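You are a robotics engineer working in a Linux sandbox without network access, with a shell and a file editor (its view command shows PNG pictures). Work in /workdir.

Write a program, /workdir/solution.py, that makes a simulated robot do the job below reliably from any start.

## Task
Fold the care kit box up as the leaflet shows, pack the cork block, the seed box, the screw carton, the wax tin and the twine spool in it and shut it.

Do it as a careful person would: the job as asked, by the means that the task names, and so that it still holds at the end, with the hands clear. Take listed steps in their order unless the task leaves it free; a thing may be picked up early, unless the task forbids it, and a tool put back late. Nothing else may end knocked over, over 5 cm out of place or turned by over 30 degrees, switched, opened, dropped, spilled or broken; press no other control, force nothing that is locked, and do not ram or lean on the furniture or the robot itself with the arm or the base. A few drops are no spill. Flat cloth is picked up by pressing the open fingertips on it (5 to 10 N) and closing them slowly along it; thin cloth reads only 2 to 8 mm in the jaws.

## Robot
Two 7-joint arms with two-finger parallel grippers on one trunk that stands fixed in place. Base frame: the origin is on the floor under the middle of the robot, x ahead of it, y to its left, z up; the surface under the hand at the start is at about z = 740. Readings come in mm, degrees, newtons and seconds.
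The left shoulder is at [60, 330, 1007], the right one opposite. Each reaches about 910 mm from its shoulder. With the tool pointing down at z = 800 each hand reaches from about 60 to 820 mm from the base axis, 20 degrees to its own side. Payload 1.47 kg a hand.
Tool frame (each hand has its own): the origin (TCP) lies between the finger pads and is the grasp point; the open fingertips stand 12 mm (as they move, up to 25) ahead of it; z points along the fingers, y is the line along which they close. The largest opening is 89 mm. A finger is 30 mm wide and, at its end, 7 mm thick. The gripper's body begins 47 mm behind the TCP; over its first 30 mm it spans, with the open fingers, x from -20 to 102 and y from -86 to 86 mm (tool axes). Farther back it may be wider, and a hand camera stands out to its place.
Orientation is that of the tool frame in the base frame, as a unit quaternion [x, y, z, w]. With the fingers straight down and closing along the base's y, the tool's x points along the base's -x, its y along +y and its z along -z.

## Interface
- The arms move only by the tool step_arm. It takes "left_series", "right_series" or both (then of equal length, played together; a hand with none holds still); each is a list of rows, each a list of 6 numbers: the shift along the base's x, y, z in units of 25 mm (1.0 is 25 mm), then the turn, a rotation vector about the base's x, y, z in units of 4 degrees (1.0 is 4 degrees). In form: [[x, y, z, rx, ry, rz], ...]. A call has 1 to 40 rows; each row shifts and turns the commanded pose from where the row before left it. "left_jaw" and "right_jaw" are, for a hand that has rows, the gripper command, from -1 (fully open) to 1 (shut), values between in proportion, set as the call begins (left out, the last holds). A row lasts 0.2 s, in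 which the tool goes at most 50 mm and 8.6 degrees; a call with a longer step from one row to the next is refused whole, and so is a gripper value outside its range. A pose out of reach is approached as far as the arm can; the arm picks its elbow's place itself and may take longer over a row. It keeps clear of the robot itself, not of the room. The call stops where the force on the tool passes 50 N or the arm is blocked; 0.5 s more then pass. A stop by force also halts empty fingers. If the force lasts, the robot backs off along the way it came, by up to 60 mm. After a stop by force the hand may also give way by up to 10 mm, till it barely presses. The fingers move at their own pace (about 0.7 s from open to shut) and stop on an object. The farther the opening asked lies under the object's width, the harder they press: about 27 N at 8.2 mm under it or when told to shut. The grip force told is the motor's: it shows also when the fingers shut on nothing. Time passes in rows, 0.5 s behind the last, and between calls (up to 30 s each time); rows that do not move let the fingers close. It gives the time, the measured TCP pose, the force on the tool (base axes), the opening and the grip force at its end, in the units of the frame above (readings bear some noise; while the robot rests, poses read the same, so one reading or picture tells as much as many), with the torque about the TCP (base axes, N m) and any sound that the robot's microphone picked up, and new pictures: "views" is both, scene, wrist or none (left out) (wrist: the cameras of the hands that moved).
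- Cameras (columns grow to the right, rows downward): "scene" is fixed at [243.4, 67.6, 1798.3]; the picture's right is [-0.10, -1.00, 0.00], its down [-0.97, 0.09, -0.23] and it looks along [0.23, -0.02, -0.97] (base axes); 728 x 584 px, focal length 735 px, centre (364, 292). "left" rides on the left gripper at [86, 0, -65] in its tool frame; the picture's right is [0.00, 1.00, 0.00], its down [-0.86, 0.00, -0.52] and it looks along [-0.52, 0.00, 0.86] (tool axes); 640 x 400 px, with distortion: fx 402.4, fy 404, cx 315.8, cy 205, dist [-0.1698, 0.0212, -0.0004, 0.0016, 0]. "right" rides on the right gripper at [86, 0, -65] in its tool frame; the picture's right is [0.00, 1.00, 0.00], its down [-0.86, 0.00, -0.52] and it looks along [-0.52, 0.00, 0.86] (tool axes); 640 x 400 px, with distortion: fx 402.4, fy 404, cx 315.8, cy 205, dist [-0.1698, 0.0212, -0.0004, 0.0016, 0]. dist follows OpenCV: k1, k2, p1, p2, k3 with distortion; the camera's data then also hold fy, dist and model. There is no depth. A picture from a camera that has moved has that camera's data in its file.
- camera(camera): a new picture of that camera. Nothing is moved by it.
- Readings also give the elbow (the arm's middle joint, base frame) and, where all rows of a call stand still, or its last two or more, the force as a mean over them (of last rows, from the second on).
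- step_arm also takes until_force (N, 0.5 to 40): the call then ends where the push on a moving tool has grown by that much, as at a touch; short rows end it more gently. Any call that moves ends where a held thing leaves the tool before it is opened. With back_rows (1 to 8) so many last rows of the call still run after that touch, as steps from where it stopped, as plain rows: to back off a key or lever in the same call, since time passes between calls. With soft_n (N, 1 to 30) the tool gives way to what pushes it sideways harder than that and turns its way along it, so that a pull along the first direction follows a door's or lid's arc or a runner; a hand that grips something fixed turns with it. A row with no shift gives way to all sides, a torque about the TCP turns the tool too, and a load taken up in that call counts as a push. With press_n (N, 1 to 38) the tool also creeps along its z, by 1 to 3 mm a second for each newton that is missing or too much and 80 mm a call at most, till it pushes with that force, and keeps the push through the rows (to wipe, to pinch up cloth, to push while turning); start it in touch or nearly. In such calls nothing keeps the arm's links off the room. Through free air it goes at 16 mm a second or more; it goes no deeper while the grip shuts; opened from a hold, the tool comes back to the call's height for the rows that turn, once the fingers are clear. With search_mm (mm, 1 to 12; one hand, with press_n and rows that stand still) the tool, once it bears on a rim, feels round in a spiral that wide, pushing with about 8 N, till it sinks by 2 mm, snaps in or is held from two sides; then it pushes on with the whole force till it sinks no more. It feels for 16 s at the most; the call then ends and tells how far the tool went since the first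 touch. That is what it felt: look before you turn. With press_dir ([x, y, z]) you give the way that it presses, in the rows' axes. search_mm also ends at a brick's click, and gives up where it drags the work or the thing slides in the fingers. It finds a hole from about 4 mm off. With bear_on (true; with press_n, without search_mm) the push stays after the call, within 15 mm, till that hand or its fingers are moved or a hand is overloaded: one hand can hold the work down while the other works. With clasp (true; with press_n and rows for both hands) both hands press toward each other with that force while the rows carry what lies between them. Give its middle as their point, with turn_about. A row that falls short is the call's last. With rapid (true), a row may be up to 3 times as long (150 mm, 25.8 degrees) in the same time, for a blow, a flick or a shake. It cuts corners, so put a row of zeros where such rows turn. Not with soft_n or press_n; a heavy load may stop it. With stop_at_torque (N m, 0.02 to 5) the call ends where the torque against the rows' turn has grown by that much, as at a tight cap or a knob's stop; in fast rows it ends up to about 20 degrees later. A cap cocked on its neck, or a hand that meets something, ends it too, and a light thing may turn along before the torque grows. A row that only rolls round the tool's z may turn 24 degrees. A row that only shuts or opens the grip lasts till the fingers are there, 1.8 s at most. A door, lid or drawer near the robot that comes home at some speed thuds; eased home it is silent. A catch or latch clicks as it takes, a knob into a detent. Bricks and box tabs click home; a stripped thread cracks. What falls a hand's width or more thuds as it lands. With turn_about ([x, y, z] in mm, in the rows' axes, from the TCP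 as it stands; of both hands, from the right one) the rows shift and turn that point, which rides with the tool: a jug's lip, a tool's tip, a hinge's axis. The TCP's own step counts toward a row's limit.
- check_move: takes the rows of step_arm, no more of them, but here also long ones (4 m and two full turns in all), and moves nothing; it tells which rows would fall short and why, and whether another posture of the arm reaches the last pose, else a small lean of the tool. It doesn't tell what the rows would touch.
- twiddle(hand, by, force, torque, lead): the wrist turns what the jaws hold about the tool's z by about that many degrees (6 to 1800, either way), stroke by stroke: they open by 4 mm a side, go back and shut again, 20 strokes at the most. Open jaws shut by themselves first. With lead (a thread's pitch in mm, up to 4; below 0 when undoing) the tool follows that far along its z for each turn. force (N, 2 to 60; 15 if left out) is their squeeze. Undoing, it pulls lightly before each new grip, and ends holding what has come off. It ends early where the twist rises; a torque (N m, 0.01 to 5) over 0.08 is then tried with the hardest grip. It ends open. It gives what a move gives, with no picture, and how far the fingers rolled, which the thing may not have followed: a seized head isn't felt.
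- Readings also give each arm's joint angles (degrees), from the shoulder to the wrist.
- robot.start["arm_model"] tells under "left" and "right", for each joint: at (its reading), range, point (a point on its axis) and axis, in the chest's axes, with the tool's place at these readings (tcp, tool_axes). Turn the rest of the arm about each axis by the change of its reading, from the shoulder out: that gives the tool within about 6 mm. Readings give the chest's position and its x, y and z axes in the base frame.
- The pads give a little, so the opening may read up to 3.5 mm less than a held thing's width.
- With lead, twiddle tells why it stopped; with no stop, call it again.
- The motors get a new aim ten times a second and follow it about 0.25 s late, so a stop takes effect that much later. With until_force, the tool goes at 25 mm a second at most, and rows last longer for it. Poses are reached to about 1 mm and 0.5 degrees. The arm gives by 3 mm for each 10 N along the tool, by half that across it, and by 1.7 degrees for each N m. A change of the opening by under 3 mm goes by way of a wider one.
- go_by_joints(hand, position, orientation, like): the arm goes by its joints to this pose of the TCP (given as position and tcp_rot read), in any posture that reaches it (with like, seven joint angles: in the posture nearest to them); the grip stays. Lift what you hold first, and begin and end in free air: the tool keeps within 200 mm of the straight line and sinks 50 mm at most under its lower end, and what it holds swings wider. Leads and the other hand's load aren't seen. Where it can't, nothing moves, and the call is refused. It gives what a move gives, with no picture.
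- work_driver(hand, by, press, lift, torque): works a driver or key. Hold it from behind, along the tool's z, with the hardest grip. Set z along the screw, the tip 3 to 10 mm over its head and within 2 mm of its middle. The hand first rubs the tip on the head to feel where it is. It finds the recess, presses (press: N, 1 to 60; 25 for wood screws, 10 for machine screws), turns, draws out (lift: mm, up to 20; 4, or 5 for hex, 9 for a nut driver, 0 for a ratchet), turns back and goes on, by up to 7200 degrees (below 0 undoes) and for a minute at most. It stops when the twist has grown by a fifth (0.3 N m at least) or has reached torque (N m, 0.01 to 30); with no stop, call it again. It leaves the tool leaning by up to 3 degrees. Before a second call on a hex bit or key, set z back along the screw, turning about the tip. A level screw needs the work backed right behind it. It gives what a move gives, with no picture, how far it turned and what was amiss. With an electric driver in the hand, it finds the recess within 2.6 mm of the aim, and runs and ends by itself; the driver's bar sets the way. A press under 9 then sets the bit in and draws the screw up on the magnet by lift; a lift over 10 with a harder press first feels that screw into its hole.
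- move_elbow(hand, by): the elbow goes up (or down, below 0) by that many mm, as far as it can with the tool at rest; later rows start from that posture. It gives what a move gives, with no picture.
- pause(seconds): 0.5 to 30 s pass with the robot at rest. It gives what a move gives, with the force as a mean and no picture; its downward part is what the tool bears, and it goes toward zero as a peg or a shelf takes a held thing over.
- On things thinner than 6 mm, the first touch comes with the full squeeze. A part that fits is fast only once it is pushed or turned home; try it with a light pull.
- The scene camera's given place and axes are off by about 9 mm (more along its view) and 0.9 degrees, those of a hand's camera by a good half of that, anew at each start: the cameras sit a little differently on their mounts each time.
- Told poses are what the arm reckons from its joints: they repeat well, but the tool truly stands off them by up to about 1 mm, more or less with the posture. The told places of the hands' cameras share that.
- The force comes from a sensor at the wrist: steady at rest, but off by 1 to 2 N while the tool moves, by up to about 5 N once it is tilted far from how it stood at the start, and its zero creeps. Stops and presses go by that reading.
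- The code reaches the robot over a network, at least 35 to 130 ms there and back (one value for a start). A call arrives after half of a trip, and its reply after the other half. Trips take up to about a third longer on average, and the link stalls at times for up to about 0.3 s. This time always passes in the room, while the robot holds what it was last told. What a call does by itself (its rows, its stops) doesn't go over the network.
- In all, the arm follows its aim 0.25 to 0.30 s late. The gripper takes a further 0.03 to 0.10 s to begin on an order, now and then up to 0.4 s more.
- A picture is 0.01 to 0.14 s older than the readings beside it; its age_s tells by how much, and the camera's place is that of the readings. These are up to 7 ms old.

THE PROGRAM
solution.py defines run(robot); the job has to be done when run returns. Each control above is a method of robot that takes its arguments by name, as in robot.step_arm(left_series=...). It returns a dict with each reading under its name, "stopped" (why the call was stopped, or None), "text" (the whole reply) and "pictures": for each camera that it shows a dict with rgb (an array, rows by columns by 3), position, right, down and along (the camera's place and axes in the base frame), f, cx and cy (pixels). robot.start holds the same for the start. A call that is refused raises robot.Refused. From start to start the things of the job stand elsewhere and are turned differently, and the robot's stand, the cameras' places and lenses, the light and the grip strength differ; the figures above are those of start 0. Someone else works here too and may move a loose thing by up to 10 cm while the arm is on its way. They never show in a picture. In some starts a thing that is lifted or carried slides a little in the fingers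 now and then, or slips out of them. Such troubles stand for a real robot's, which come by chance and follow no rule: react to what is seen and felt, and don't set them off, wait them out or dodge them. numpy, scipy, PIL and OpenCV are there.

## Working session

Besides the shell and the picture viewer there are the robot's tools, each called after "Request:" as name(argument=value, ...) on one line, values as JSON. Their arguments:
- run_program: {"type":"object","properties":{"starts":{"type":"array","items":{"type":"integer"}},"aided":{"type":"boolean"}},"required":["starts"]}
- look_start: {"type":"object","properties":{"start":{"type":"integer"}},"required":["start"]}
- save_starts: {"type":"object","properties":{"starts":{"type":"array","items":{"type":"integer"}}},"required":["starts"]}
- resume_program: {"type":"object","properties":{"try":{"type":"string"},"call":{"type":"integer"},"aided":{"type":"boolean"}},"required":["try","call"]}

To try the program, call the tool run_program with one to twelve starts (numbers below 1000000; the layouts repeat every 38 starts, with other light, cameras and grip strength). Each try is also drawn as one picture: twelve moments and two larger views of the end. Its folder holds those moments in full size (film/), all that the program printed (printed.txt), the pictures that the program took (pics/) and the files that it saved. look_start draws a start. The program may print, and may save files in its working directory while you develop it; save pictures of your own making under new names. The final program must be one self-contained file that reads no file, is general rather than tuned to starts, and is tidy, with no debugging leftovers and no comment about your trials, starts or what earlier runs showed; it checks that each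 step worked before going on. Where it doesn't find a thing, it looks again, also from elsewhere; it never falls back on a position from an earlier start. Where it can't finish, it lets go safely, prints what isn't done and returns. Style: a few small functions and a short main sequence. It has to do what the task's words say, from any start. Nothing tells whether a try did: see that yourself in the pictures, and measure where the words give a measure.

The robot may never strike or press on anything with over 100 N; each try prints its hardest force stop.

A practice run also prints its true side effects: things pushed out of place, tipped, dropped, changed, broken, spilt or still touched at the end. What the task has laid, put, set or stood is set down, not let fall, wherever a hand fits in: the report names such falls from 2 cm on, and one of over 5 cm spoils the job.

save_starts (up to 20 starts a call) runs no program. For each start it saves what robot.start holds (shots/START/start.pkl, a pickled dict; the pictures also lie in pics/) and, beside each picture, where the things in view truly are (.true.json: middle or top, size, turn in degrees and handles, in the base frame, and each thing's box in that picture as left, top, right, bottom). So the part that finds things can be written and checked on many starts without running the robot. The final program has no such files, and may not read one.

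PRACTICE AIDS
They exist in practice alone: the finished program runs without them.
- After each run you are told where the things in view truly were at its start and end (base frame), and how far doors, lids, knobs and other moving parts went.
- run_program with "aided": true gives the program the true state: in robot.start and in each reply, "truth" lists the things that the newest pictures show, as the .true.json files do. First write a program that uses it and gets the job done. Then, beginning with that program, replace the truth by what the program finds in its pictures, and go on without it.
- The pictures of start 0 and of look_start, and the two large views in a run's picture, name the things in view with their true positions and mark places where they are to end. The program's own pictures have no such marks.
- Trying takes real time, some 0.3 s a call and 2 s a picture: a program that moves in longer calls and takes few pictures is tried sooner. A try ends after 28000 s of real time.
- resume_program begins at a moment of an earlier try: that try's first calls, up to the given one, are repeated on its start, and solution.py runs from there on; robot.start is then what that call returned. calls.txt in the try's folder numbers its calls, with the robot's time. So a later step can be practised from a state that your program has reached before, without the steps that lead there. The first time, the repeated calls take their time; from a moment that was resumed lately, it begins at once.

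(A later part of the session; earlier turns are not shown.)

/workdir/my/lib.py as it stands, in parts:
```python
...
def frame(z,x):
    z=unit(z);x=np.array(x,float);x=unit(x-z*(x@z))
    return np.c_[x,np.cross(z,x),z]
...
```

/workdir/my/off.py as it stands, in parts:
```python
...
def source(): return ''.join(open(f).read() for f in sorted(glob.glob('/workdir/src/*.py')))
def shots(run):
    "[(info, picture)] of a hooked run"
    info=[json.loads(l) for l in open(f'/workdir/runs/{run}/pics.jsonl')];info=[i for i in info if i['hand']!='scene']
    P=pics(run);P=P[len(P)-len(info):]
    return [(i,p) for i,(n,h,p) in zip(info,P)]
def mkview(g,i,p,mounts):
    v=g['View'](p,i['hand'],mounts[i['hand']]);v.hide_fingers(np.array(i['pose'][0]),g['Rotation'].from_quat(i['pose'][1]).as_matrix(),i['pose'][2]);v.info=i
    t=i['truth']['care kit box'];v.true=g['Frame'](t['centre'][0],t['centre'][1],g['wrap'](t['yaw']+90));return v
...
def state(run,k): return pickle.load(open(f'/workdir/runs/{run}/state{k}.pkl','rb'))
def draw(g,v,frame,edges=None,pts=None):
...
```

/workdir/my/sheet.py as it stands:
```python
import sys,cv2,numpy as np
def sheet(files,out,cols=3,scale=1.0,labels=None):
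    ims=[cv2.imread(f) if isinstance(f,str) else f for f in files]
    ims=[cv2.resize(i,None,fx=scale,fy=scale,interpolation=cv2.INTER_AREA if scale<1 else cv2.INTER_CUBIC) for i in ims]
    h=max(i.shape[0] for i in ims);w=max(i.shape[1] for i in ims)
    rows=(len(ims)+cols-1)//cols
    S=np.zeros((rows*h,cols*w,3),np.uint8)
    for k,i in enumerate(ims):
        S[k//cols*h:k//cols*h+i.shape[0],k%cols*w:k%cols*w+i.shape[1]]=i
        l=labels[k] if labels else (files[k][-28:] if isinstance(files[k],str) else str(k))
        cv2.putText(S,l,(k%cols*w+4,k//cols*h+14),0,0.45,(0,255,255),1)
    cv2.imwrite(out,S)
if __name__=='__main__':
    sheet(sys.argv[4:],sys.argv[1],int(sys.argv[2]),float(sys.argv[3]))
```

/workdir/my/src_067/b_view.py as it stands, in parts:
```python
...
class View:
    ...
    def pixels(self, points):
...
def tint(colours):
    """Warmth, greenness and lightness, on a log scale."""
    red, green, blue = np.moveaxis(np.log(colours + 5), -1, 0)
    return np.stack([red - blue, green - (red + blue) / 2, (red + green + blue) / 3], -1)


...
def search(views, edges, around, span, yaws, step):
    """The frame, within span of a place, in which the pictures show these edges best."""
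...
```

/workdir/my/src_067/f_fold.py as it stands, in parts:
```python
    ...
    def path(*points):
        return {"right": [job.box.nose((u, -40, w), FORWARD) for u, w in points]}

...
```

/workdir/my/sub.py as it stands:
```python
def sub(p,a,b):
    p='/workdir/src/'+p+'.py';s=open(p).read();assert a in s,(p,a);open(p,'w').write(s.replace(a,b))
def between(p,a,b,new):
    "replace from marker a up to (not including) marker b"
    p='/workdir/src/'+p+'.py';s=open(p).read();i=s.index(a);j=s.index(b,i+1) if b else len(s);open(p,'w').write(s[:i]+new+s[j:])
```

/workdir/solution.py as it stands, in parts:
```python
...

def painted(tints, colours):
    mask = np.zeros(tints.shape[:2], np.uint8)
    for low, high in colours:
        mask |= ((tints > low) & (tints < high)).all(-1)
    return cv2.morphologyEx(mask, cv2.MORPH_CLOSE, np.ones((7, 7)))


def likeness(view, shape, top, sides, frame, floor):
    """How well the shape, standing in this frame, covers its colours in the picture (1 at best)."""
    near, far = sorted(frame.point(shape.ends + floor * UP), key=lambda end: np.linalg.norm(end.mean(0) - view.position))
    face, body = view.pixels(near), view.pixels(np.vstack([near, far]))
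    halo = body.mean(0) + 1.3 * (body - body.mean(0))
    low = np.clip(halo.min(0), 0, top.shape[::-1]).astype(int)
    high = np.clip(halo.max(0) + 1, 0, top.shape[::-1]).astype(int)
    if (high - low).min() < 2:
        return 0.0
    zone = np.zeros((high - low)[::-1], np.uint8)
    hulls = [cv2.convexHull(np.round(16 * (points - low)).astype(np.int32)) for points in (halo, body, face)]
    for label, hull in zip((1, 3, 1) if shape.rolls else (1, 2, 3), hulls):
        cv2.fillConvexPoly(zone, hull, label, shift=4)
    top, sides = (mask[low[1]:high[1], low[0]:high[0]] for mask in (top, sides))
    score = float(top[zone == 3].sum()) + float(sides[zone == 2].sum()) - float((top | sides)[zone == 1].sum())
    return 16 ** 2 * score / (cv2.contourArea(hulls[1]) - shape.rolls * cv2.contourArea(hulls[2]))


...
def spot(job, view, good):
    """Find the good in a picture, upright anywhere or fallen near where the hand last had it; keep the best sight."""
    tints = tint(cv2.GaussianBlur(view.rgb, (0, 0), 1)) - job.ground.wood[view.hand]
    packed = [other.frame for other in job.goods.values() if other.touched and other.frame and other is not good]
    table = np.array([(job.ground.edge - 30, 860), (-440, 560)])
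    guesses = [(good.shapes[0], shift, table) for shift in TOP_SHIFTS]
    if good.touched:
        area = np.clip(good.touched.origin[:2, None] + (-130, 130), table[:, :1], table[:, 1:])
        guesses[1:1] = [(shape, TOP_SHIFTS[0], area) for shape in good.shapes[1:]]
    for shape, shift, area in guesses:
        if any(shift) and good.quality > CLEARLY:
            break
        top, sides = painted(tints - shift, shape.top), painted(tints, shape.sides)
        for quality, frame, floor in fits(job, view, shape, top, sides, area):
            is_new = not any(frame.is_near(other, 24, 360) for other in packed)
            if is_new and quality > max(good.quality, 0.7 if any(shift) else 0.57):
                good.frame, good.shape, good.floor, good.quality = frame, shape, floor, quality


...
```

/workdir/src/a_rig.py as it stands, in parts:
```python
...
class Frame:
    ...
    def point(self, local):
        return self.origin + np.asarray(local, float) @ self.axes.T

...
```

```bash
cd /workdir; ls -t my | head -30; python3 - <<'E'
import sys; sys.path.insert(0,'my')
from sub import *
between('g_goods','def painted(tints, colours):','def likeness','''def guess_tints(view, wood):
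    """The picture's tints, counted from the wood's, once for each guess at how much red the camera has clipped."""
    colours = cv2.GaussianBlur(view.rgb, (0, 0), 1)
    clipped = (colours > 247) * np.float32([1, 0, 0])
    return np.array([tint(colours * (1 + more * clipped)) for more in (0, 0.1, 0.2, 0.33)]) - wood


def painted(tints, colours):
    mask = np.zeros(tints.shape[1:3], np.uint8)
    for low, high in colours:
        mask |= ((tints > low) & (tints < high)).all(-1).any(0)
    return cv2.morphologyEx(mask, cv2.MORPH_CLOSE, np.ones((7, 7)))


''')
sub('g_goods','tints = tint(cv2.GaussianBlur(view.rgb, (0, 0), 1)) - job.ground.wood[view.hand]\n    packed','tints = guess_tints(view, job.ground.wood[view.hand])\n    packed')
E
time python3 my/gs.py 2>&1 | grep -v Warn | grep -v "q0.[89]\|q1"
```

```text
gs.py
g1.py
src_067
x_lid.py
x_slide.py
x_drop.py
dr.sh
src_062
hook.py
pk.sh
src_058
x_prop.py
x_after.py
src_057
x_roll.py
xl.sh
x_base.py
src_053
a.png
brief.sh
src_048
sub.py
off.py
build.sh
close_ok.py
e1.py
lib.py
maps.py
cam.py
b.png
wood [[ 23.  -2. 446.]
 [ 37.  -0. 465.]
 [ 49.   2. 482.]
 [ 59.   5. 495.]
 [ 72.   6. 510.]]
cork 126 q [78. 79. 82. 83. 88.] tint [[7.0, 16.0, 21.0, 25.0, 29.0], [0.0, 2.0, 4.0, 5.0, 12.0], [-40.0, -22.0, 24.0, 33.0, 55.0]]
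seed 110 q [ 86.  91.  93.  95. 100.] tint [[-60.0, -56.0, -53.0, -48.0, -44.0], [14.0, 17.0, 23.0, 28.0, 38.0], [-29.0, -7.0, 24.0, 36.0, 41.0]]
screw 117 q [ 93.  95.  96.  97. 100.] tint [[-116.0, -110.0, -100.0, -89.0, -75.0], [-5.0, -5.0, -1.0, 1.0, 2.0], [-28.0, -16.0, 25.0, 40.0, 50.0]]
tin 123 q [ 0. 81. 86. 89. 98.] tint [[-11.0, 8.0, 50.0, 83.0, 98.0], [14.0, 24.0, 32.0, 43.0, 49.0], [-21.0, -11.0, 36.0, 50.0, 58.0]]
    92 wood [ 50.   4. 510.] q0.00 err nan [254. 253. 157.] [-3. 19. 30.]
    231 wood [ 58.   6. 492.] q0.00 err nan [237. 226. 144.] [-9. 14. 39.]
spool 114 q [66. 72. 74. 76. 82.] tint [[-13.0, 0.0, 11.0, 16.0, 18.0], [2.0, 3.0, 4.0, 6.0, 13.0], [-28.0, -13.0, 36.0, 43.0, 50.0]]
    8 wood [ 44.   5. 489.] q0.72 err 12 [239. 203. 143.] [ 6.  4. 39.]
    15 wood [ 42.   3. 505.] q0.71 err 4 [255. 227. 165.] [ 1.  7. 33.]
    95 wood [ 54.   2. 490.] q0.75 err 1 [251. 195. 133.] [ 8.  4. 36.]
    126 wood [ 50.   3. 488.] q0.74 err 3 [148. 112.  75.] [ 14.   2. -15.]
    133 wood [ 56.   3. 498.] q0.66 err 8 [254. 219. 152.] [-6.  7. 36.]
    174 wood [ 52.   3. 484.] q0.74 err 6 [251. 198. 134.] [ 9.  4. 42.]
    208 wood [ 47.   2. 481.] q0.72 err 1 [120.  90.  62.] [ 16.   2. -28.]
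    240 wood [ 48.   3. 497.] q0.73 err 3 [144. 110.  75.] [ 13.   2. -25.]
    255 wood [ 53.   3. 484.] q0.73 err 6 [239. 198. 140.] [-1.  5. 42.]
real	0m49.810s
user	1m31.025s
sys	0m0.246s
```

```bash
cd /workdir; python3 - <<'E'
import sys; sys.path.insert(0,'my')
from sub import *
between('g_goods','def guess_tints(view, wood):','def likeness','''def painted(tints, clipped, colours):
    """Where the picture has one of these colours, allowing for what the camera has clipped off the red."""
    mask = np.zeros(clipped.shape, np.uint8)
    for low, high in colours:
        lost = clipped * np.clip(np.maximum(low[0] - tints[..., 0], 2 * (tints[..., 1] - high[1])) + 0.01, 0, 0.3)
        whole = tints + lost[..., None] * (1, -0.5, 0)
        mask |= ((whole > low) & (whole < high)).all(-1)
    return cv2.morphologyEx(mask, cv2.MORPH_CLOSE, np.ones((7, 7)))


''')
sub('g_goods','tints = guess_tints(view, job.ground.wood[view.hand])\n','colours = cv2.GaussianBlur(view.rgb, (0, 0), 1)\n    tints, clipped = tint(colours) - job.ground.wood[view.hand], colours[..., 0] > 247\n')
sub('g_goods','painted(tints - shift, shape.top), painted(tints, shape.sides)','painted(tints - shift, clipped, shape.top), painted(tints, clipped, shape.sides)')
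E
time python3 my/gs.py 2>&1 | grep -v Warn | grep -v "q0.[789]\|q1"
cat > my/gr.py <<'E'
"goods in recorded pictures: old against new source"
import sys; sys.path.insert(0,'/workdir/my')
from off import *
import types,warnings; warnings.simplefilter('ignore')
OLD=''.join(open(f).read() for f in sorted(glob.glob('/workdir/my/%s/*.py'%sys.argv[1])))
def one(r):
    out=[]
    try: st=state(r,12); S=shots(r)
    except Exception as e: return out
    G=[]
    for src in (OLD,source()): g={}; exec(src,g); G.append(g)
    for i,p in S:
        if i['hand']!='left' or not any(w in i['where'] for w in('aim','look_for','confirm_packed')): continue
        if (np.array(p['rgb'])[...,0]>247).mean()<0.02 and len(sys.argv)<4: continue
        for name in [d[0] for d in G[0]['GOODS']]:
            if name in('seed box','screw carton'): continue
            t=i['truth'].get(name); res=[]
            for g in G:
                v=mkview(g,i,p,st['mounts'])
                job=types.SimpleNamespace(box=g['Frame'](*i['box']),ground=types.SimpleNamespace(**st['ground']),goods={d[0]:g['Good'](*d) for d in g['GOODS']})
                good=job.goods[name]; g['spot'](job,v,good)
                res.append((good.quality,np.hypot(good.frame.x-t['centre'][0],good.frame.y-t['centre'][1]) if good.frame else np.nan))
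            out.append((r,i['n'],i['where'].split('<')[1],name,name in i['fresh'],res))
    return out
if __name__=='__main__':
    from multiprocessing import Pool
    runs=sorted(os.path.basename(d) for d in glob.glob('/workdir/runs/'+sys.argv[2]))
    R=sum(Pool(2).map(one,runs,1),[]); pickle.dump(R,open('/tmp/gr.pkl','wb'))
    kind=lambda q,e:'miss' if q==0 else 'ok' if e<8 else 'FALSE' if q>.78 else 'false'
    import collections
    C=collections.Counter((x[3],kind(*x[5][0]),kind(*x[5][1])) for x in R)
    for k in sorted(C): print(k,C[k])
    for x in R:
        a,b=kind(*x[5][0]),kind(*x[5][1])
        if a!=b and b!='ok' or b=='FALSE': print(x[:5],np.array(x[5]).round(2).tolist())
E
time python3 my/gr.py src_067 '067*'
```

```text
wood [[ 23.  -2. 446.]
 [ 37.  -0. 465.]
 [ 49.   2. 482.]
 [ 59.   5. 495.]
 [ 72.   6. 510.]]
cork 126 q [78. 79. 82. 83. 88.] tint [[7.0, 16.0, 21.0, 25.0, 29.0], [0.0, 2.0, 4.0, 5.0, 12.0], [-40.0, -22.0, 24.0, 33.0, 55.0]]
seed 110 q [ 86.  91.  93.  95. 100.] tint [[-60.0, -56.0, -53.0, -48.0, -44.0], [14.0, 17.0, 23.0, 28.0, 38.0], [-29.0, -7.0, 24.0, 36.0, 41.0]]
screw 117 q [ 93.  95.  96.  97. 100.] tint [[-116.0, -110.0, -100.0, -89.0, -75.0], [-5.0, -5.0, -1.0, 1.0, 2.0], [-28.0, -16.0, 25.0, 40.0, 50.0]]
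tin 123 q [ 0. 82. 86. 89. 99.] tint [[-11.0, 8.0, 50.0, 83.0, 98.0], [14.0, 24.0, 32.0, 43.0, 49.0], [-21.0, -11.0, 36.0, 50.0, 59.0]]
    92 wood [ 50.   4. 510.] q0.67 err 1 [254. 253. 158.] [-4. 19. 30.]
    231 wood [ 58.   6. 492.] q0.00 err nan [237. 226. 144.] [-9. 14. 39.]
spool 114 q [70. 72. 74. 77. 82.] tint [[-13.0, 0.0, 11.0, 16.0, 18.0], [2.0, 3.0, 4.0, 6.0, 13.0], [-28.0, -13.0, 36.0, 43.0, 50.0]]
('cork block', 'FALSE', 'FALSE') 1
('cork block', 'false', 'false') 2
('cork block', 'miss', 'false') 17
('cork block', 'miss', 'miss') 51
('cork block', 'miss', 'ok') 17
('cork block', 'ok', 'false') 1
('cork block', 'ok', 'ok') 30
('twine spool', 'false', 'false') 6
('twine spool', 'false', 'ok') 10
('twine spool', 'miss', 'false') 1
('twine spool', 'miss', 'miss') 56
('twine spool', 'miss', 'ok') 37
('twine spool', 'ok', 'ok') 9
('wax tin', 'miss', 'miss') 65
('wax tin', 'miss', 'ok') 2
('wax tin', 'ok', 'ok') 52
('067_start26', 306, 'aim', 'cork block', True) [[0.0, nan], [0.6, 177.34]]
('067_start26', 337, 'confirm_packed', 'cork block', True) [[0.79, 12.09], [0.79, 12.09]]
('067_start92', 415, 'look_for', 'cork block', True) [[0.0, nan], [0.74, 444.11]]
('067_start92', 417, 'look_for', 'cork block', True) [[0.0, nan], [0.77, 486.43]]
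('067_start92', 440, 'look_for', 'cork block', True) [[0.0, nan], [0.71, 443.61]]
('067_start92', 458, 'look_for', 'cork block', True) [[0.0, nan], [0.75, 486.2]]
('067_start92', 472, 'look_for', 'cork block', True) [[0.0, nan], [0.76, 448.45]]
('067_start92', 490, 'look_for', 'cork block', True) [[0.0, nan], [0.75, 448.57]]
('067_start92', 500, 'look_for', 'cork block', True) [[0.0, nan], [0.76, 8.06]]
('067_start92', 505, 'look_for', 'cork block', True) [[0.0, nan], [0.76, 444.97]]
('067_start92', 531, 'look_for', 'cork block', True) [[0.0, nan], [0.71, 438.1]]
('067_start92', 569, 'look_for', 'cork block', True) [[0.0, nan], [0.68, 36.4]]
('067_start92', 585, 'look_for', 'cork block', True) [[0.76, 2.06], [0.7, 9.06]]
('067_start92', 602, 'look_for', 'cork block', True) [[0.0, nan], [0.73, 445.79]]
('067_start92', 618, 'look_for', 'cork block', True) [[0.0, nan], [0.67, 29.0]]
('067_start92', 643, 'look_for', 'twine spool', True) [[0.0, nan], [0.6, 256.53]]
('067_start92', 645, 'look_for', 'cork block', True) [[0.0, nan], [0.73, 443.14]]
('067_start92', 660, 'look_for', 'cork block', True) [[0.0, nan], [0.69, 28.52]]
('067_start92', 662, 'look_for', 'cork block', True) [[0.0, nan], [0.74, 445.05]]
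('067_start92', 676, 'look_for', 'cork block', True) [[0.0, nan], [0.64, 11.4]]
real	0m37.042s
user	1m4.977s
sys	0m3.913s

real	2m24.188s
user	2m22.997s
sys	0m5.639s
```

```bash
cd /workdir; cat > my/g2.py <<'E'
import sys; sys.path.insert(0,'my')
from off import *
import cv2,types
from sheet import sheet
g={}; exec(source(),g)
r=sys.argv[1]; name=sys.argv[2]; st=state(r,12); ims=[]
for i,p in shots(r):
    if i['n'] not in map(int,sys.argv[3:]): continue
    v=mkview(g,i,p,st['mounts'])
    job=types.SimpleNamespace(box=g['Frame'](*i['box']),ground=types.SimpleNamespace(**st['ground']),goods={d[0]:g['Good'](*d) for d in g['GOODS']})
    good=job.goods[name]; g['spot'](job,v,good)
    im=np.nan_to_num(v.rgb,nan=60)[...,::-1].astype(np.uint8).copy()
    c=cv2.GaussianBlur(v.rgb,(0,0),1); m=g['painted'](g['tint'](c)-job.ground.wood['left'],c[...,0]>247,good.shape.top)
    cs,_=cv2.findContours(m,cv2.RETR_LIST,cv2.CHAIN_APPROX_NONE); cv2.drawContours(im,cs,-1,(255,0,255),1)
    if good.frame:
        for e in good.frame.point(good.shape.ends+good.floor*g['UP']): cv2.polylines(im,[v.pixels(e).astype(np.int32)],True,(255,255,0))
        print(i['n'],good.quality,good.frame.origin,good.floor)
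    ims.append(im)
sheet(ims,'pics/t.png',2)
E
python3 my/g2.py 067_start92 "cork block" 415 417 440 569
```

```text
415 0.7414242623972779 [ 884.5 -337.5  740. ] 0.0
417 0.766372954294301 [882.  -15.5 740. ] 0.0
440 0.7121307957492043 [ 882. -346.  740.] 0.0
569 0.6778737134307912 [ 486. -251.  740.] 2.7
```

View /workdir/pics/t.png

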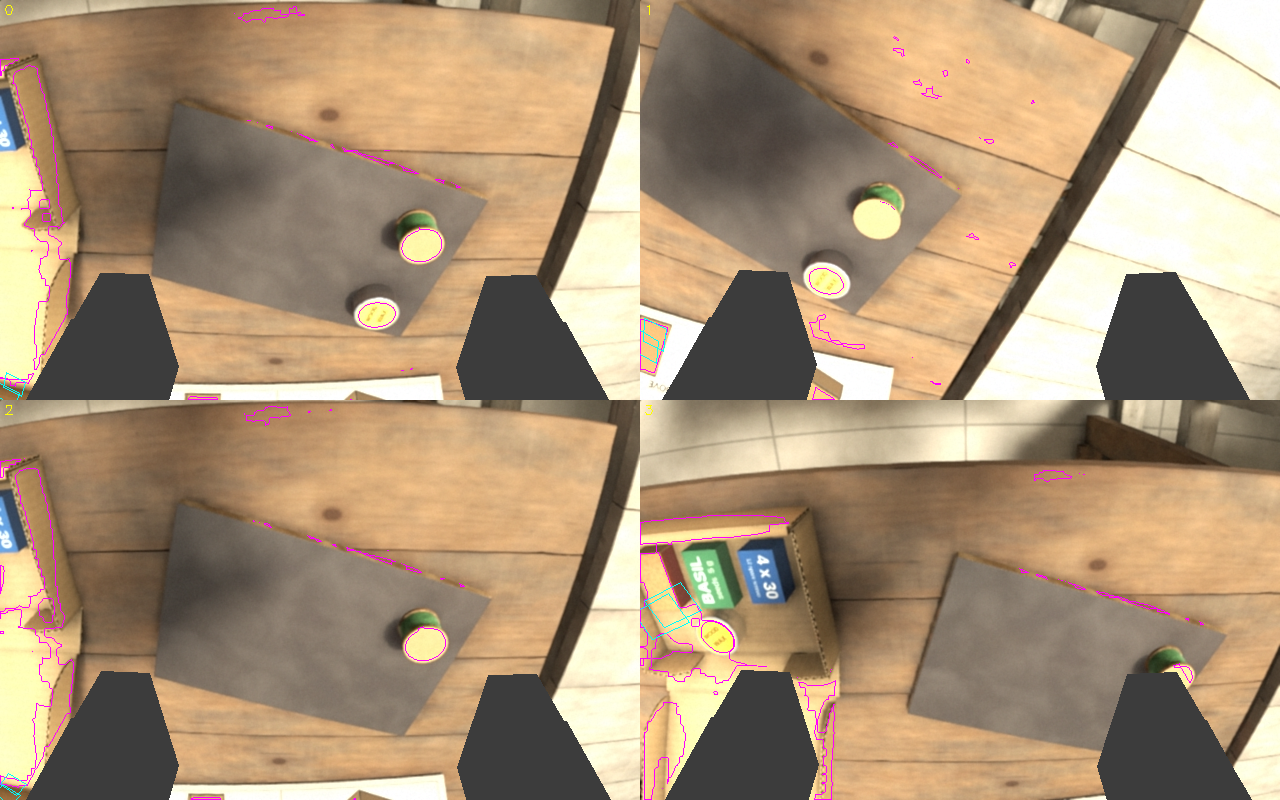

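```bash
cd /workdir; python3 - <<'E'
import sys; sys.path.insert(0,'my')
from sub import *
sub('g_goods','''    return 16 ** 2 * score / (cv2.contourArea(hulls[1]) - shape.rolls * cv2.contourArea(hulls[2]))''','''    areas = [cv2.contourArea(hull) / 16 ** 2 for hull in hulls]
    cut_off = max(0, areas[0] - np.count_nonzero(zone))
    return (score - cut_off) / (areas[1] - shape.rolls * areas[2])''')
sub('g_goods','(job.ground.edge - 30, 860), (-440, 560)','(job.ground.edge - 30, 820), (-440, 560)')
E
time python3 my/gr.py src_067 '06[2457]*' 2>&1 | tail -50
```

```text
('062_start10', 653, 'look_for', 'cork block', True) [[0.0, nan], [0.69, 314.43]]
('062_start10', 668, 'aim', 'cork block', True) [[0.63, 18.77], [0.0, nan]]
('062_start2', 530, 'look_for', 'cork block', True) [[0.79, 457.32], [0.0, nan]]
('062_start2', 550, 'aim', 'cork block', True) [[0.62, 18.82], [0.0, nan]]
('062_start2', 558, 'look_for', 'cork block', True) [[0.73, 452.69], [0.0, nan]]
('062_start2', 584, 'look_for', 'cork block', True) [[0.83, 460.11], [0.0, nan]]
('062_start2', 584, 'look_for', 'twine spool', True) [[0.81, 10.11], [0.81, 10.11]]
('062_start5', 662, 'look_for', 'cork block', True) [[0.63, 380.4], [0.0, nan]]
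('062_start9', 354, 'look_for', 'wax tin', True) [[0.69, 3.0], [0.0, nan]]
('062_start9', 378, 'look_for', 'wax tin', True) [[0.59, 5.0], [0.0, nan]]
('062_start9', 401, 'look_for', 'wax tin', True) [[0.62, 4.12], [0.0, nan]]
('062_start9', 425, 'look_for', 'wax tin', True) [[0.73, 2.5], [0.0, nan]]
('062_start9', 573, 'aim', 'twine spool', True) [[0.67, 1.12], [0.0, nan]]
('062_start9', 590, 'look_for', 'wax tin', True) [[1.02, 286.5], [1.02, 286.5]]
('062_start9', 593, 'aim', 'wax tin', True) [[0.88, 285.52], [0.88, 285.52]]
('062_start9', 608, 'look_for', 'wax tin', True) [[1.02, 286.0], [1.02, 286.0]]
('062_start9', 611, 'aim', 'wax tin', True) [[0.99, 285.52], [0.99, 285.52]]
('062_start9', 637, 'look_for', 'wax tin', True) [[1.03, 312.99], [1.03, 312.99]]
('062_start9', 676, 'look_for', 'wax tin', True) [[0.78, 371.01], [0.0, nan]]
('062_start9', 680, 'look_for', 'wax tin', True) [[0.96, 369.02], [0.96, 369.02]]
('062_start9', 685, 'look_for', 'wax tin', True) [[1.04, 369.01], [1.04, 369.01]]
('062_start9', 705, 'look_for', 'wax tin', True) [[0.76, 370.52], [0.0, nan]]
('062_start9', 710, 'look_for', 'wax tin', True) [[0.95, 369.02], [0.95, 369.02]]
('064_start15', 412, 'look_for', 'cork block', True) [[0.0, nan], [0.68, 231.22]]
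('064_start15', 430, 'look_for', 'cork block', True) [[0.0, nan], [0.72, 218.69]]
('064_start15', 433, 'aim', 'wax tin', True) [[0.76, 1.8], [0.0, nan]]
('064_start15', 445, 'confirm_packed', 'wax tin', True) [[0.72, 1.41], [0.0, nan]]
('064_start16', 337, 'look_for', 'cork block', True) [[0.0, nan], [0.58, 117.64]]
('064_start4', 478, 'aim', 'twine spool', True) [[0.64, 70.06], [0.0, nan]]
('064_start8', 334, 'look_for', 'cork block', True) [[0.0, nan], [0.78, 323.55]]
('064_start8', 347, 'look_for', 'cork block', True) [[0.0, nan], [0.8, 287.51]]
('064_start8', 428, 'confirm_packed', 'cork block', True) [[0.0, nan], [0.61, 279.68]]
('065_start23', 336, 'look_for', 'cork block', True) [[0.0, nan], [0.58, 282.96]]
('065_start24', 367, 'look_for', 'cork block', True) [[0.0, nan], [0.63, 265.65]]
('065_start24', 407, 'look_for', 'cork block', True) [[0.0, nan], [0.63, 352.28]]
('065_start24', 464, 'look_for', 'cork block', True) [[0.0, nan], [0.75, 256.71]]
('067_start26', 306, 'aim', 'cork block', True) [[0.0, nan], [0.59, 182.96]]
('067_start26', 337, 'confirm_packed', 'cork block', True) [[0.79, 12.09], [0.61, 14.58]]
('067_start27', 358, 'confirm_packed', 'cork block', True) [[0.7, 16.12], [0.0, nan]]
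('067_start92', 417, 'look_for', 'cork block', True) [[0.0, nan], [0.59, 486.43]]
('067_start92', 434, 'confirm_packed', 'cork block', True) [[0.72, 15.0], [0.0, nan]]
('067_start92', 500, 'look_for', 'cork block', True) [[0.0, nan], [0.76, 8.06]]
('067_start92', 548, 'look_for', 'cork block', True) [[0.0, nan], [0.68, 29.65]]
('067_start92', 569, 'look_for', 'cork block', True) [[0.0, nan], [0.64, 31.02]]
('067_start92', 585, 'look_for', 'cork block', True) [[0.76, 2.06], [0.62, 25.12]]
('067_start92', 600, 'look_for', 'cork block', True) [[0.0, nan], [0.67, 31.02]]
('067_start92', 618, 'look_for', 'cork block', True) [[0.0, nan], [0.67, 31.04]]
('067_start92', 643, 'look_for', 'twine spool', True) [[0.0, nan], [0.6, 256.53]]
('067_start92', 660, 'look_for', 'cork block', True) [[0.0, nan], [0.68, 30.07]]
('067_start92', 676, 'look_for', 'cork block', True) [[0.0, nan], [0.66, 30.52]]
real	4m34.750s
user	6m10.115s
sys	0m4.931s
```

```bash
cd /workdir; awk '/==== step 17/,0' runs/067_start55/log.txt | cut -c1-210 | head -60; grep -n -B6 -A3 "TROUBLE" runs/067_start55/log.txt | head -14 | cut -c1-250
```

```text
==== step 17 shutting the lid after call 372 t 675.4 09:35:19
373 t677 shut_lid R [  20.3 -280.   146.3] F[ 1.7  0.2 -0.1] g0.0
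374 t686 locate<confirm<shut_lid L [ 12.6 120.9 146.3] F[ 0.2  0.5 -0.4] g0.0 j3=-66
375 t688 raise_elbow<look<locate L [ 11.6 120.4 146.7] F[-0.1  0.6  0.1] g0.0
376 look<locate<confirm PIC left box 470.0 -140.0 0.0 ls=89 llw=87 lbe=85 lfe=90 wt=85 iw=94 l=8 fw=89
   recognise True err [1.2 0.1 0.5] agree 0.52 was off [ 1.7 -0.2  0.9]
377 t697 brace_front_wall<shut_lid L [-122.1   59.2  167.6] F[0.4 0.8 0.3] g88.8
378 t698 brace_front_wall<shut_lid L [-85.2   0.   11.8] F[ 0.2  1.1 -0.3] g88.8
379 t704 swing_lid_over<shut_lid R [238.7   1.   84.5] F[ 1.5  0.1 -0.7] g0.0
380 t710 swing_lid_over<shut_lid R [35.3 -0.2 64.1] F[ 2.1 -0.9  2.2] g0.0
381 t712 tuck_flap<tuck_flap<shut_lid L [-95.7  -0.2  47.7] F[-0.1  0.3 -0.3] g88.8
382 t715 tuck_flap<tuck_flap<shut_lid L [-76.2   0.2  37.8] F[-2.2  0.1 -0.6] g88.8
383 t716 tuck_flap<tuck_flap<shut_lid L [-76.9   0.1  33. ] F[-2.7  0.8 -2.6] g88.5 R [34.7 -0.1 60.6] F[ 3.8 -0.   7.6] g0.0
384 t718 tuck_flap<tuck_flap<shut_lid R [33.6 -0.2 50.9] F[ 4.4 -0.1  7. ] g0.0
385 t720 tuck_flap<tuck_flap<shut_lid L [-103.5    0.4   38.3] F[ 0.1  0.7 -0.4] g88.8
DROPPED lid lid early -> 
386 t721 rise<press_lid_home<shut_lid L [-103.3   -0.   146.7] F[ 0.5  0.8 -0.4] g88.8 R [ 30.   -0.6 142.6] F[ 1.5 -0.  -0.4] g0.0
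387 t724 is_shut<shut_lid L [-75.4 221.1 171.6] F[0.  0.6 0. ] g88.8 R [   0.9 -125.2  146.3] F[ 1.3  0.1 -0.3] g0.0
388 look<is_shut<shut_lid PIC right box 465.0 -147.0 -3.0 rlw=88 lf=67 rs=89 l=46 rbe=86 rfe=90 wt=85 iw=94 bw=50
TROUBLE Trouble("the lid doesn't stay shut") shut_lid
389 t725 let_go<let_go R [   1.  -124.8  146.4] F[ 1.3  0.1 -0.4] g0.0
390 t726 let_go<let_go L [-75.3 221.1 171.6] F[-0.3  0.6 -0.1] g88.8
391 t728 shut_lid R [  19.4 -280.4  146.2] F[ 1.6 -0.  -0.3] g0.0
392 t736 locate<confirm<shut_lid L [ 10.7 118.7 146.1] F[ 0.3  0.8 -0.4] g0.0
393 look<locate<confirm PIC left box 465.0 -147.0 -3.0 llw=87 lf=67 ls=89 l=46 lbe=86 lfe=90 rlw=88 wt=85
   recognise True err [ 0.9 21.1  0.1] agree 0.59 was off [5.8 7.4 3.5]
394 t745 brace_front_wall<shut_lid L [-122.8   59.2  167.2] F[ 0.1  0.9 -0.5] g88.8
395 t748 brace_front_wall<shut_lid L [-85.    0.   13.3] F[-0.2  1.  -0.6] g88.8
396 t753 swing_lid_over<shut_lid R [240.9   0.2  84.6] F[ 1.4  0.2 -0.5] g0.0
397 t760 swing_lid_over<shut_lid R [57.5  2.6 98.6] F[2.2 0.5 0. ] g0.0 !! stopped in row 31 (right hand): the force on the tool passed its limit at 50 N (the readings are from after the stop); the commanded po
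TROUBLE Trouble('stopped in row 31 (right hand): the force on the tool passed its limit at 50 N (the readings are from after the stop); the commanded pose is now the measured one') move<swing_lid_over<shut_lid
398 t761 let_go<let_go R [ 57.8   1.9 146.5] F[ 1.4 -0.1 -0.2] g0.0
399 t764 let_go<let_go L [-84.7   0.1 145.1] F[ 0.1  0.7 -0.6] g88.8
400 t767 shut_lid R [  20.5 -280.7  146. ] F[ 1.5 -0.2 -0.3] g0.0
401 t776 locate<confirm<shut_lid L [  9.1 120.3 147.2] F[-0.3 -0.1  0.2] g0.0
402 look<locate<confirm PIC left box 467.0 -147.0 -3.0 llw=87 lf=67 ls=90 lbe=86 l=47 lfe=90 rlw=89 wt=85
   recognise True err [ 0.7 24.   0.3] agree 0.63 was off [-1.1 21.   0.1]
403 t784 brace_front_wall<shut_lid L [-122.7   60.7  168.4] F[-0.2  0.4 -0.4] g88.8
404 t786 brace_front_wall<shut_lid L [-85.2   0.   11.8] F[-0.2  0.6 -1.2] g88.8
405 t791 swing_lid_over<shut_lid R [240.4   0.2  84.7] F[ 1.3  0.5 -0.3] g0.0
406 t799 swing_lid_over<shut_lid R [55.9  2.6 99. ] F[1.7 0.3 0.5] g0.0 !! stopped in row 31 (right hand): the force on the tool passed its limit at 50 N (the readings are from after the stop); the commanded po
TROUBLE Trouble('stopped in row 31 (right hand): the force on the tool passed its limit at 50 N (the readings are from after the stop); the commanded pose is now the measured one') move<swing_lid_over<shut_lid
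407 t800 let_go<let_go R [ 57.    2.2 147.2] F[ 1.7  0.5 -0.1] g0.0
408 t802 let_go<let_go L [-86.8   0.8 145.7] F[-0.1  1.  -0.6] g88.8
409 t805 shut_lid R [  19.3 -280.6  144.7] F[ 1.5  0.3 -0.4] g0.0
410 t814 locate<confirm<shut_lid L [  9.  120.2 146.4] F[0.2 0.2 0.1] g0.0
411 t815 raise_elbow<look<locate L [  9.1 120.  146.4] F[-0.1  0.3 -0.5] g0.0
412 look<locate<confirm PIC left box 468.0 -146.0 -2.0 llw=87 ls=90 lf=67 lbe=87 l=47 rlw=88 lfe=90 wt=85
   recognise False err [ 0.1 22.9 -0.7] agree 0.52 was off [ 0.1 22.9 -0.7]
413 t816 locate<confirm<shut_lid L [ 10.  119.5 206.3] F[-0.4  0.1 -0.3] g0.0
414 look<locate<confirm PIC left box 468.0 -146.0 -2.0 llw=87 lf=67 rlw=88 l=47 ls=90 rs=90 lbe=87 lfe=90
   recognise True err [ 1.6 17.8 -0.5] agree 0.63 was off [ 0.1 22.9 -0.7]
415 t825 brace_front_wall<shut_lid L [-122.2   60.   168.2] F[ 0.2  1.  -0.4] g88.8
416 t827 brace_front_wall<shut_lid L [-85.6  -0.3  12. ] F[-0.1  0.8 -0.5] g88.8
417 t832 swing_lid_over<shut_lid R [240.4   0.1  85.1] F[ 1.5  0.3 -0.1] g0.0
418 t840 swing_lid_over<shut_lid R [57.6  2.3 97.8] F[2.  0.5 0.4] g0.0 !! stopped in row 31 (right hand): the arm was blocked; the commanded pose is now the measured one
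TROUBLE Trouble('stopped in row 31 (right hand): the arm was blocked; the commanded pose is now the measured one') move<swing_lid_over<shut_lid
419 t841 let_go<let_go R [ 58.1   1.8 146.2] F[ 1.5 -0.  -0.6] g0.0
420 t843 let_go<let_go L [-86.7  -0.4 145.9] F[ 0.   1.4 -0.5] g88.8
421 t846 shut_lid R [  19.6 -280.6  145.9] F[ 0.3 -0.2 -0.3] g0.0
252-   shows True 16/16
253-200 t354 pry_up<fold_panel<fold_flap R [309.5 -20.8  17.8] F[1.1 0.2 0.2] g0.0
254-201 t356 pry_up<fold_panel<fold_flap R [310.7 -18.7   0.6] F[1.1 0.5 3. ] g0.0
255-202 t359 press<pry_up<fold_panel R [291.5 -20.3  28.6] F[10.8  0.7  4.3] g0.0
256-203 t361 fold_panel<fold_flap R [275.5 -19.6  36. ] F[6.2 0.2 5.9] g0.0
257-204 t363 fold_panel<fold_flap L [179.5  23.9   3.4] F[0.  1.3 2.2] g0.0 R [306.4 -19.    1. ] F[0.8 0.3 1.9] g0.0 !! stopped in row 5 (right hand): the force on the tool passed its limit at 50 N (the readings are from after the stop); the command
258:TROUBLE Trouble('stopped in row 5 (right hand): the force on the tool passed its limit at 50 N (the readings are from after the stop); the commanded pose is now the measured one') move<go<fold_panel<fold_flap
259-205 t365 let_go<let_go R [306.4 -19.  145.2] F[ 1.3 -0.1  0.3] g0.0
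260-206 t367 ease_off<let_go<let_go L [183.1  17.5  33.4] F[ 0.4  1.2 -1. ] g0.0
261-207 t369 let_go<let_go L [180.1  23.9 146.9] F[-0.1  1.  -0.9] g0.0
--
482-384 t718 tuck_flap<tuck_flap<shut_lid R [33.6 -0.2 50.9] F[ 4.4 -0.1  7. ] g0.0
483-385 t720 tuck_flap<tuck_flap<shut_lid L [-103.5    0.4   38.3] F[ 0.1  0.7 -0.4] g88.8
484-DROPPED lid lid early -> 
```

```bash
cd /workdir; python3 - <<'E'
import re,glob,collections,numpy as np
np.set_printoptions(precision=1,suppress=True,linewidth=200)
D=collections.defaultdict(list)
for f in sorted(glob.glob('runs/0[56]*/log.txt')):
    if f<'runs/057': continue
    L=open(f).read().split('\n'); step=None; clean=True
    for a,b in zip(L,L[1:]):
        m=re.match(r'==== step (\d+)',a)
        if m: step=int(m[1]); clean=True
        if 'TROUBLE' in a: clean=False
        m=re.match(r'\s+recognise (\w+) err \[(.*?)\] agree ([\d.]+)',b); p=re.search(r'look<(\S+) PIC (\w+)',a)
        if m and p and clean: D[(min(step,12) if step<17 else 17,p[2])].append((*map(float,m[2].split()),float(m[3]),m[1]=='True'))
for k in sorted(D):
    A=np.array(D[k]); print(k,len(A),'mean',A[:,:3].mean(0),'p95',np.percentile(abs(A[:,:3]),95,0),'max',abs(A[:,:3]).max(0),'agree',np.percentile(A[:,3]*100,(0,5,50)),'fail',int((1-A[:,4]).sum()))
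E
cat > my/g3.py <<'E'
import sys; sys.path.insert(0,'my')
from off import *
import cv2,types
from sheet import sheet
g={}; exec(source(),g); ims=[]
for a in sys.argv[1:]:
    r,n=a.split(':'); st=state(r,12)
    i,p=[s for s in shots(r) if s[0]['n']==int(n)][0]
    v=mkview(g,i,p,st['mounts'])
    ims.append(draw(g,v,v.true,g['on_side'](i['hand'],g['TRAY'])))
sheet(ims,'pics/t.png',2)
E
python3 my/g3.py 067_start55:376 067_start55:393 067_start55:414 067_start55:388
```

```text
Traceback (most recent call last):
  File "<stdin>", line 12, in <module>
TypeError: '<' not supported between instances of 'NoneType' and 'int'
```

View /workdir/pics/t.png

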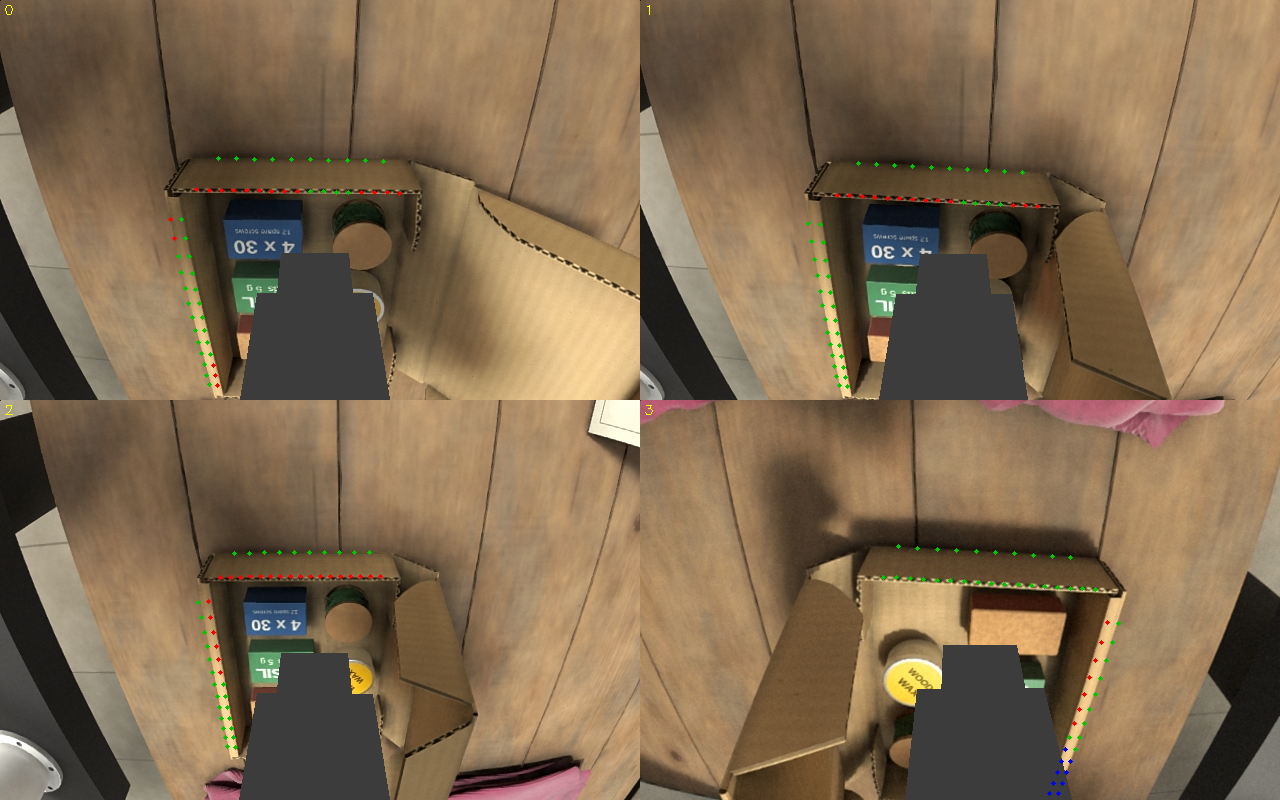

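```bash
cd /workdir; cat > my/rs.py <<'E'
import re,glob,collections,sys,numpy as np
np.set_printoptions(precision=1,suppress=True,linewidth=200)
D=collections.defaultdict(list)
for f in sorted(glob.glob('runs/0*/log.txt')):
    if f<'runs/'+sys.argv[1]: continue
    L=open(f).read().split('\n'); step=0; clean=True
    for a,b in zip(L,L[1:]):
        m=re.match(r'==== step (\d+)',a)
        if m: step=int(m[1]); clean=True
        if 'TROUBLE' in a: clean=False
        m=re.match(r'\s+recognise (\w+) err \[(.*?)\] agree ([\d.]+)',b); p=re.search(r'look<(\S+) PIC (\w+)',a)
        if m and p and clean: D[(min(step,12) if step<17 else 17,p[2])].append((*map(float,m[2].split()),float(m[3]),m[1]=='True'))
for k in sorted(D):
    A=np.array(D[k]); print(k,len(A),'mean',A[:,:3].mean(0),'p95',np.percentile(abs(A[:,:3]),95,0),'max',abs(A[:,:3]).max(0),'agree',np.percentile(A[:,3]*100,(0,5,50)),'fail',int((1-A[:,4]).sum()))
E
python3 my/rs.py 057
```

```text
(0, 'left') 1 mean [-1.2 -0.8  0.5] p95 [1.2 0.8 0.5] max [1.2 0.8 0.5] agree [86. 86. 86.] fail 0
(1, 'left') 49 mean [-0.5 -0.4  0.1] p95 [1.7 1.3 0.7] max [2.3 1.6 1.3] agree [76.  77.8 99. ] fail 0
(1, 'right') 231 mean [-0.4  0.2  0.4] p95 [2.2 2.2 0.9] max [15.3 13.9 25.3] agree [  0.  69. 100.] fail 6
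(2, 'left') 21 mean [ 0.  -0.3 -0.1] p95 [1.3 1.5 1.1] max [1.7 1.9 1.3] agree [56. 58. 90.] fail 0
(2, 'right') 144 mean [-0.8  0.   0.1] p95 [2.1 1.4 0.7] max [2.4 1.8 1.1] agree [ 78.  95. 100.] fail 0
(3, 'left') 164 mean [-0.7 -0.1  0.1] p95 [2.2 1.3 0.8] max [2.5 2.2 1.3] agree [63.  81.3 97. ] fail 0
(4, 'left') 144 mean [-0.8  0.1  0.1] p95 [2.3 1.4 0.7] max [2.5 1.9 1.1] agree [68.  82.2 95. ] fail 0
(4, 'right') 21 mean [-0.   0.9 -0.3] p95 [1.5 1.9 1.2] max [1.7 1.9 1.4] agree [76. 78. 89.] fail 0
(5, 'right') 165 mean [-0.7  0.   0. ] p95 [1.9 1.5 0.9] max [2.6 2.  1.2] agree [53. 87. 93.] fail 0
(6, 'left') 7 mean [ 0.8 -0.  -0. ] p95 [1.7 1.6 0.9] max [1.8 1.6 1.1] agree [62.  64.7 80. ] fail 0
(6, 'right') 165 mean [-0.7  0.1  0. ] p95 [2.3 1.5 0.7] max [2.8 2.6 1.4] agree [58.  71.4 96. ] fail 0
(7, 'left') 46 mean [-0.4  0.1 -0. ] p95 [1.7 1.5 0.7] max [2.  2.  0.9] agree [61.  61.2 90. ] fail 0
(7, 'right') 163 mean [-0.5  0.2 -0.1] p95 [1.7 2.3 0.8] max [2.3 3.2 1.2] agree [63. 66. 98.] fail 0
(8, 'right') 202 mean [-0.2  0.   0. ] p95 [1.6 2.5 0.7] max [3.  3.4 1.2] agree [ 76.  95. 100.] fail 0
(9, 'left') 18 mean [ 1.   0.2 -0.3] p95 [2.1 3.2 1.1] max [2.2 3.5 1.1] agree [77.  78.7 93. ] fail 0
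(9, 'right') 137 mean [-0.2 -0.2  0. ] p95 [1.7 2.1 0.7] max [2.4 3.  1. ] agree [ 64.   94.8 100. ] fail 0
(10, 'left') 138 mean [ 0.2 -0.3  0. ] p95 [1.8 2.3 0.8] max [2.2 3.6 1.3] agree [77. 87. 95.] fail 0
(10, 'right') 12 mean [ 0.8  1.2 -0.2] p95 [1.5 2.2 0.8] max [1.6 2.3 0.9] agree [ 93.   96.8 100. ] fail 0
(11, 'right') 104 mean [0.4 0.2 0.1] p95 [1.9 1.7 0.8] max [2.1 2.2 1.3] agree [ 96.   96.2 100. ] fail 0
(12, 'left') 5 mean [ 1.  -0.2 -0.3] p95 [1.8 0.8 0.9] max [1.9 0.9 1.1] agree [ 56.   57.4 100. ] fail 0
(12, 'right') 274 mean [0.5 0.1 0.2] p95 [1.7 1.4 0.9] max [2.2 2.3 1. ] agree [ 74.  93. 100.] fail 0
(17, 'left') 39 mean [ 0.6 -0.5 -0.1] p95 [1.8 3.7 1. ] max [ 2.1 31.6  1. ] agree [44.  51.6 85. ] fail 2
```

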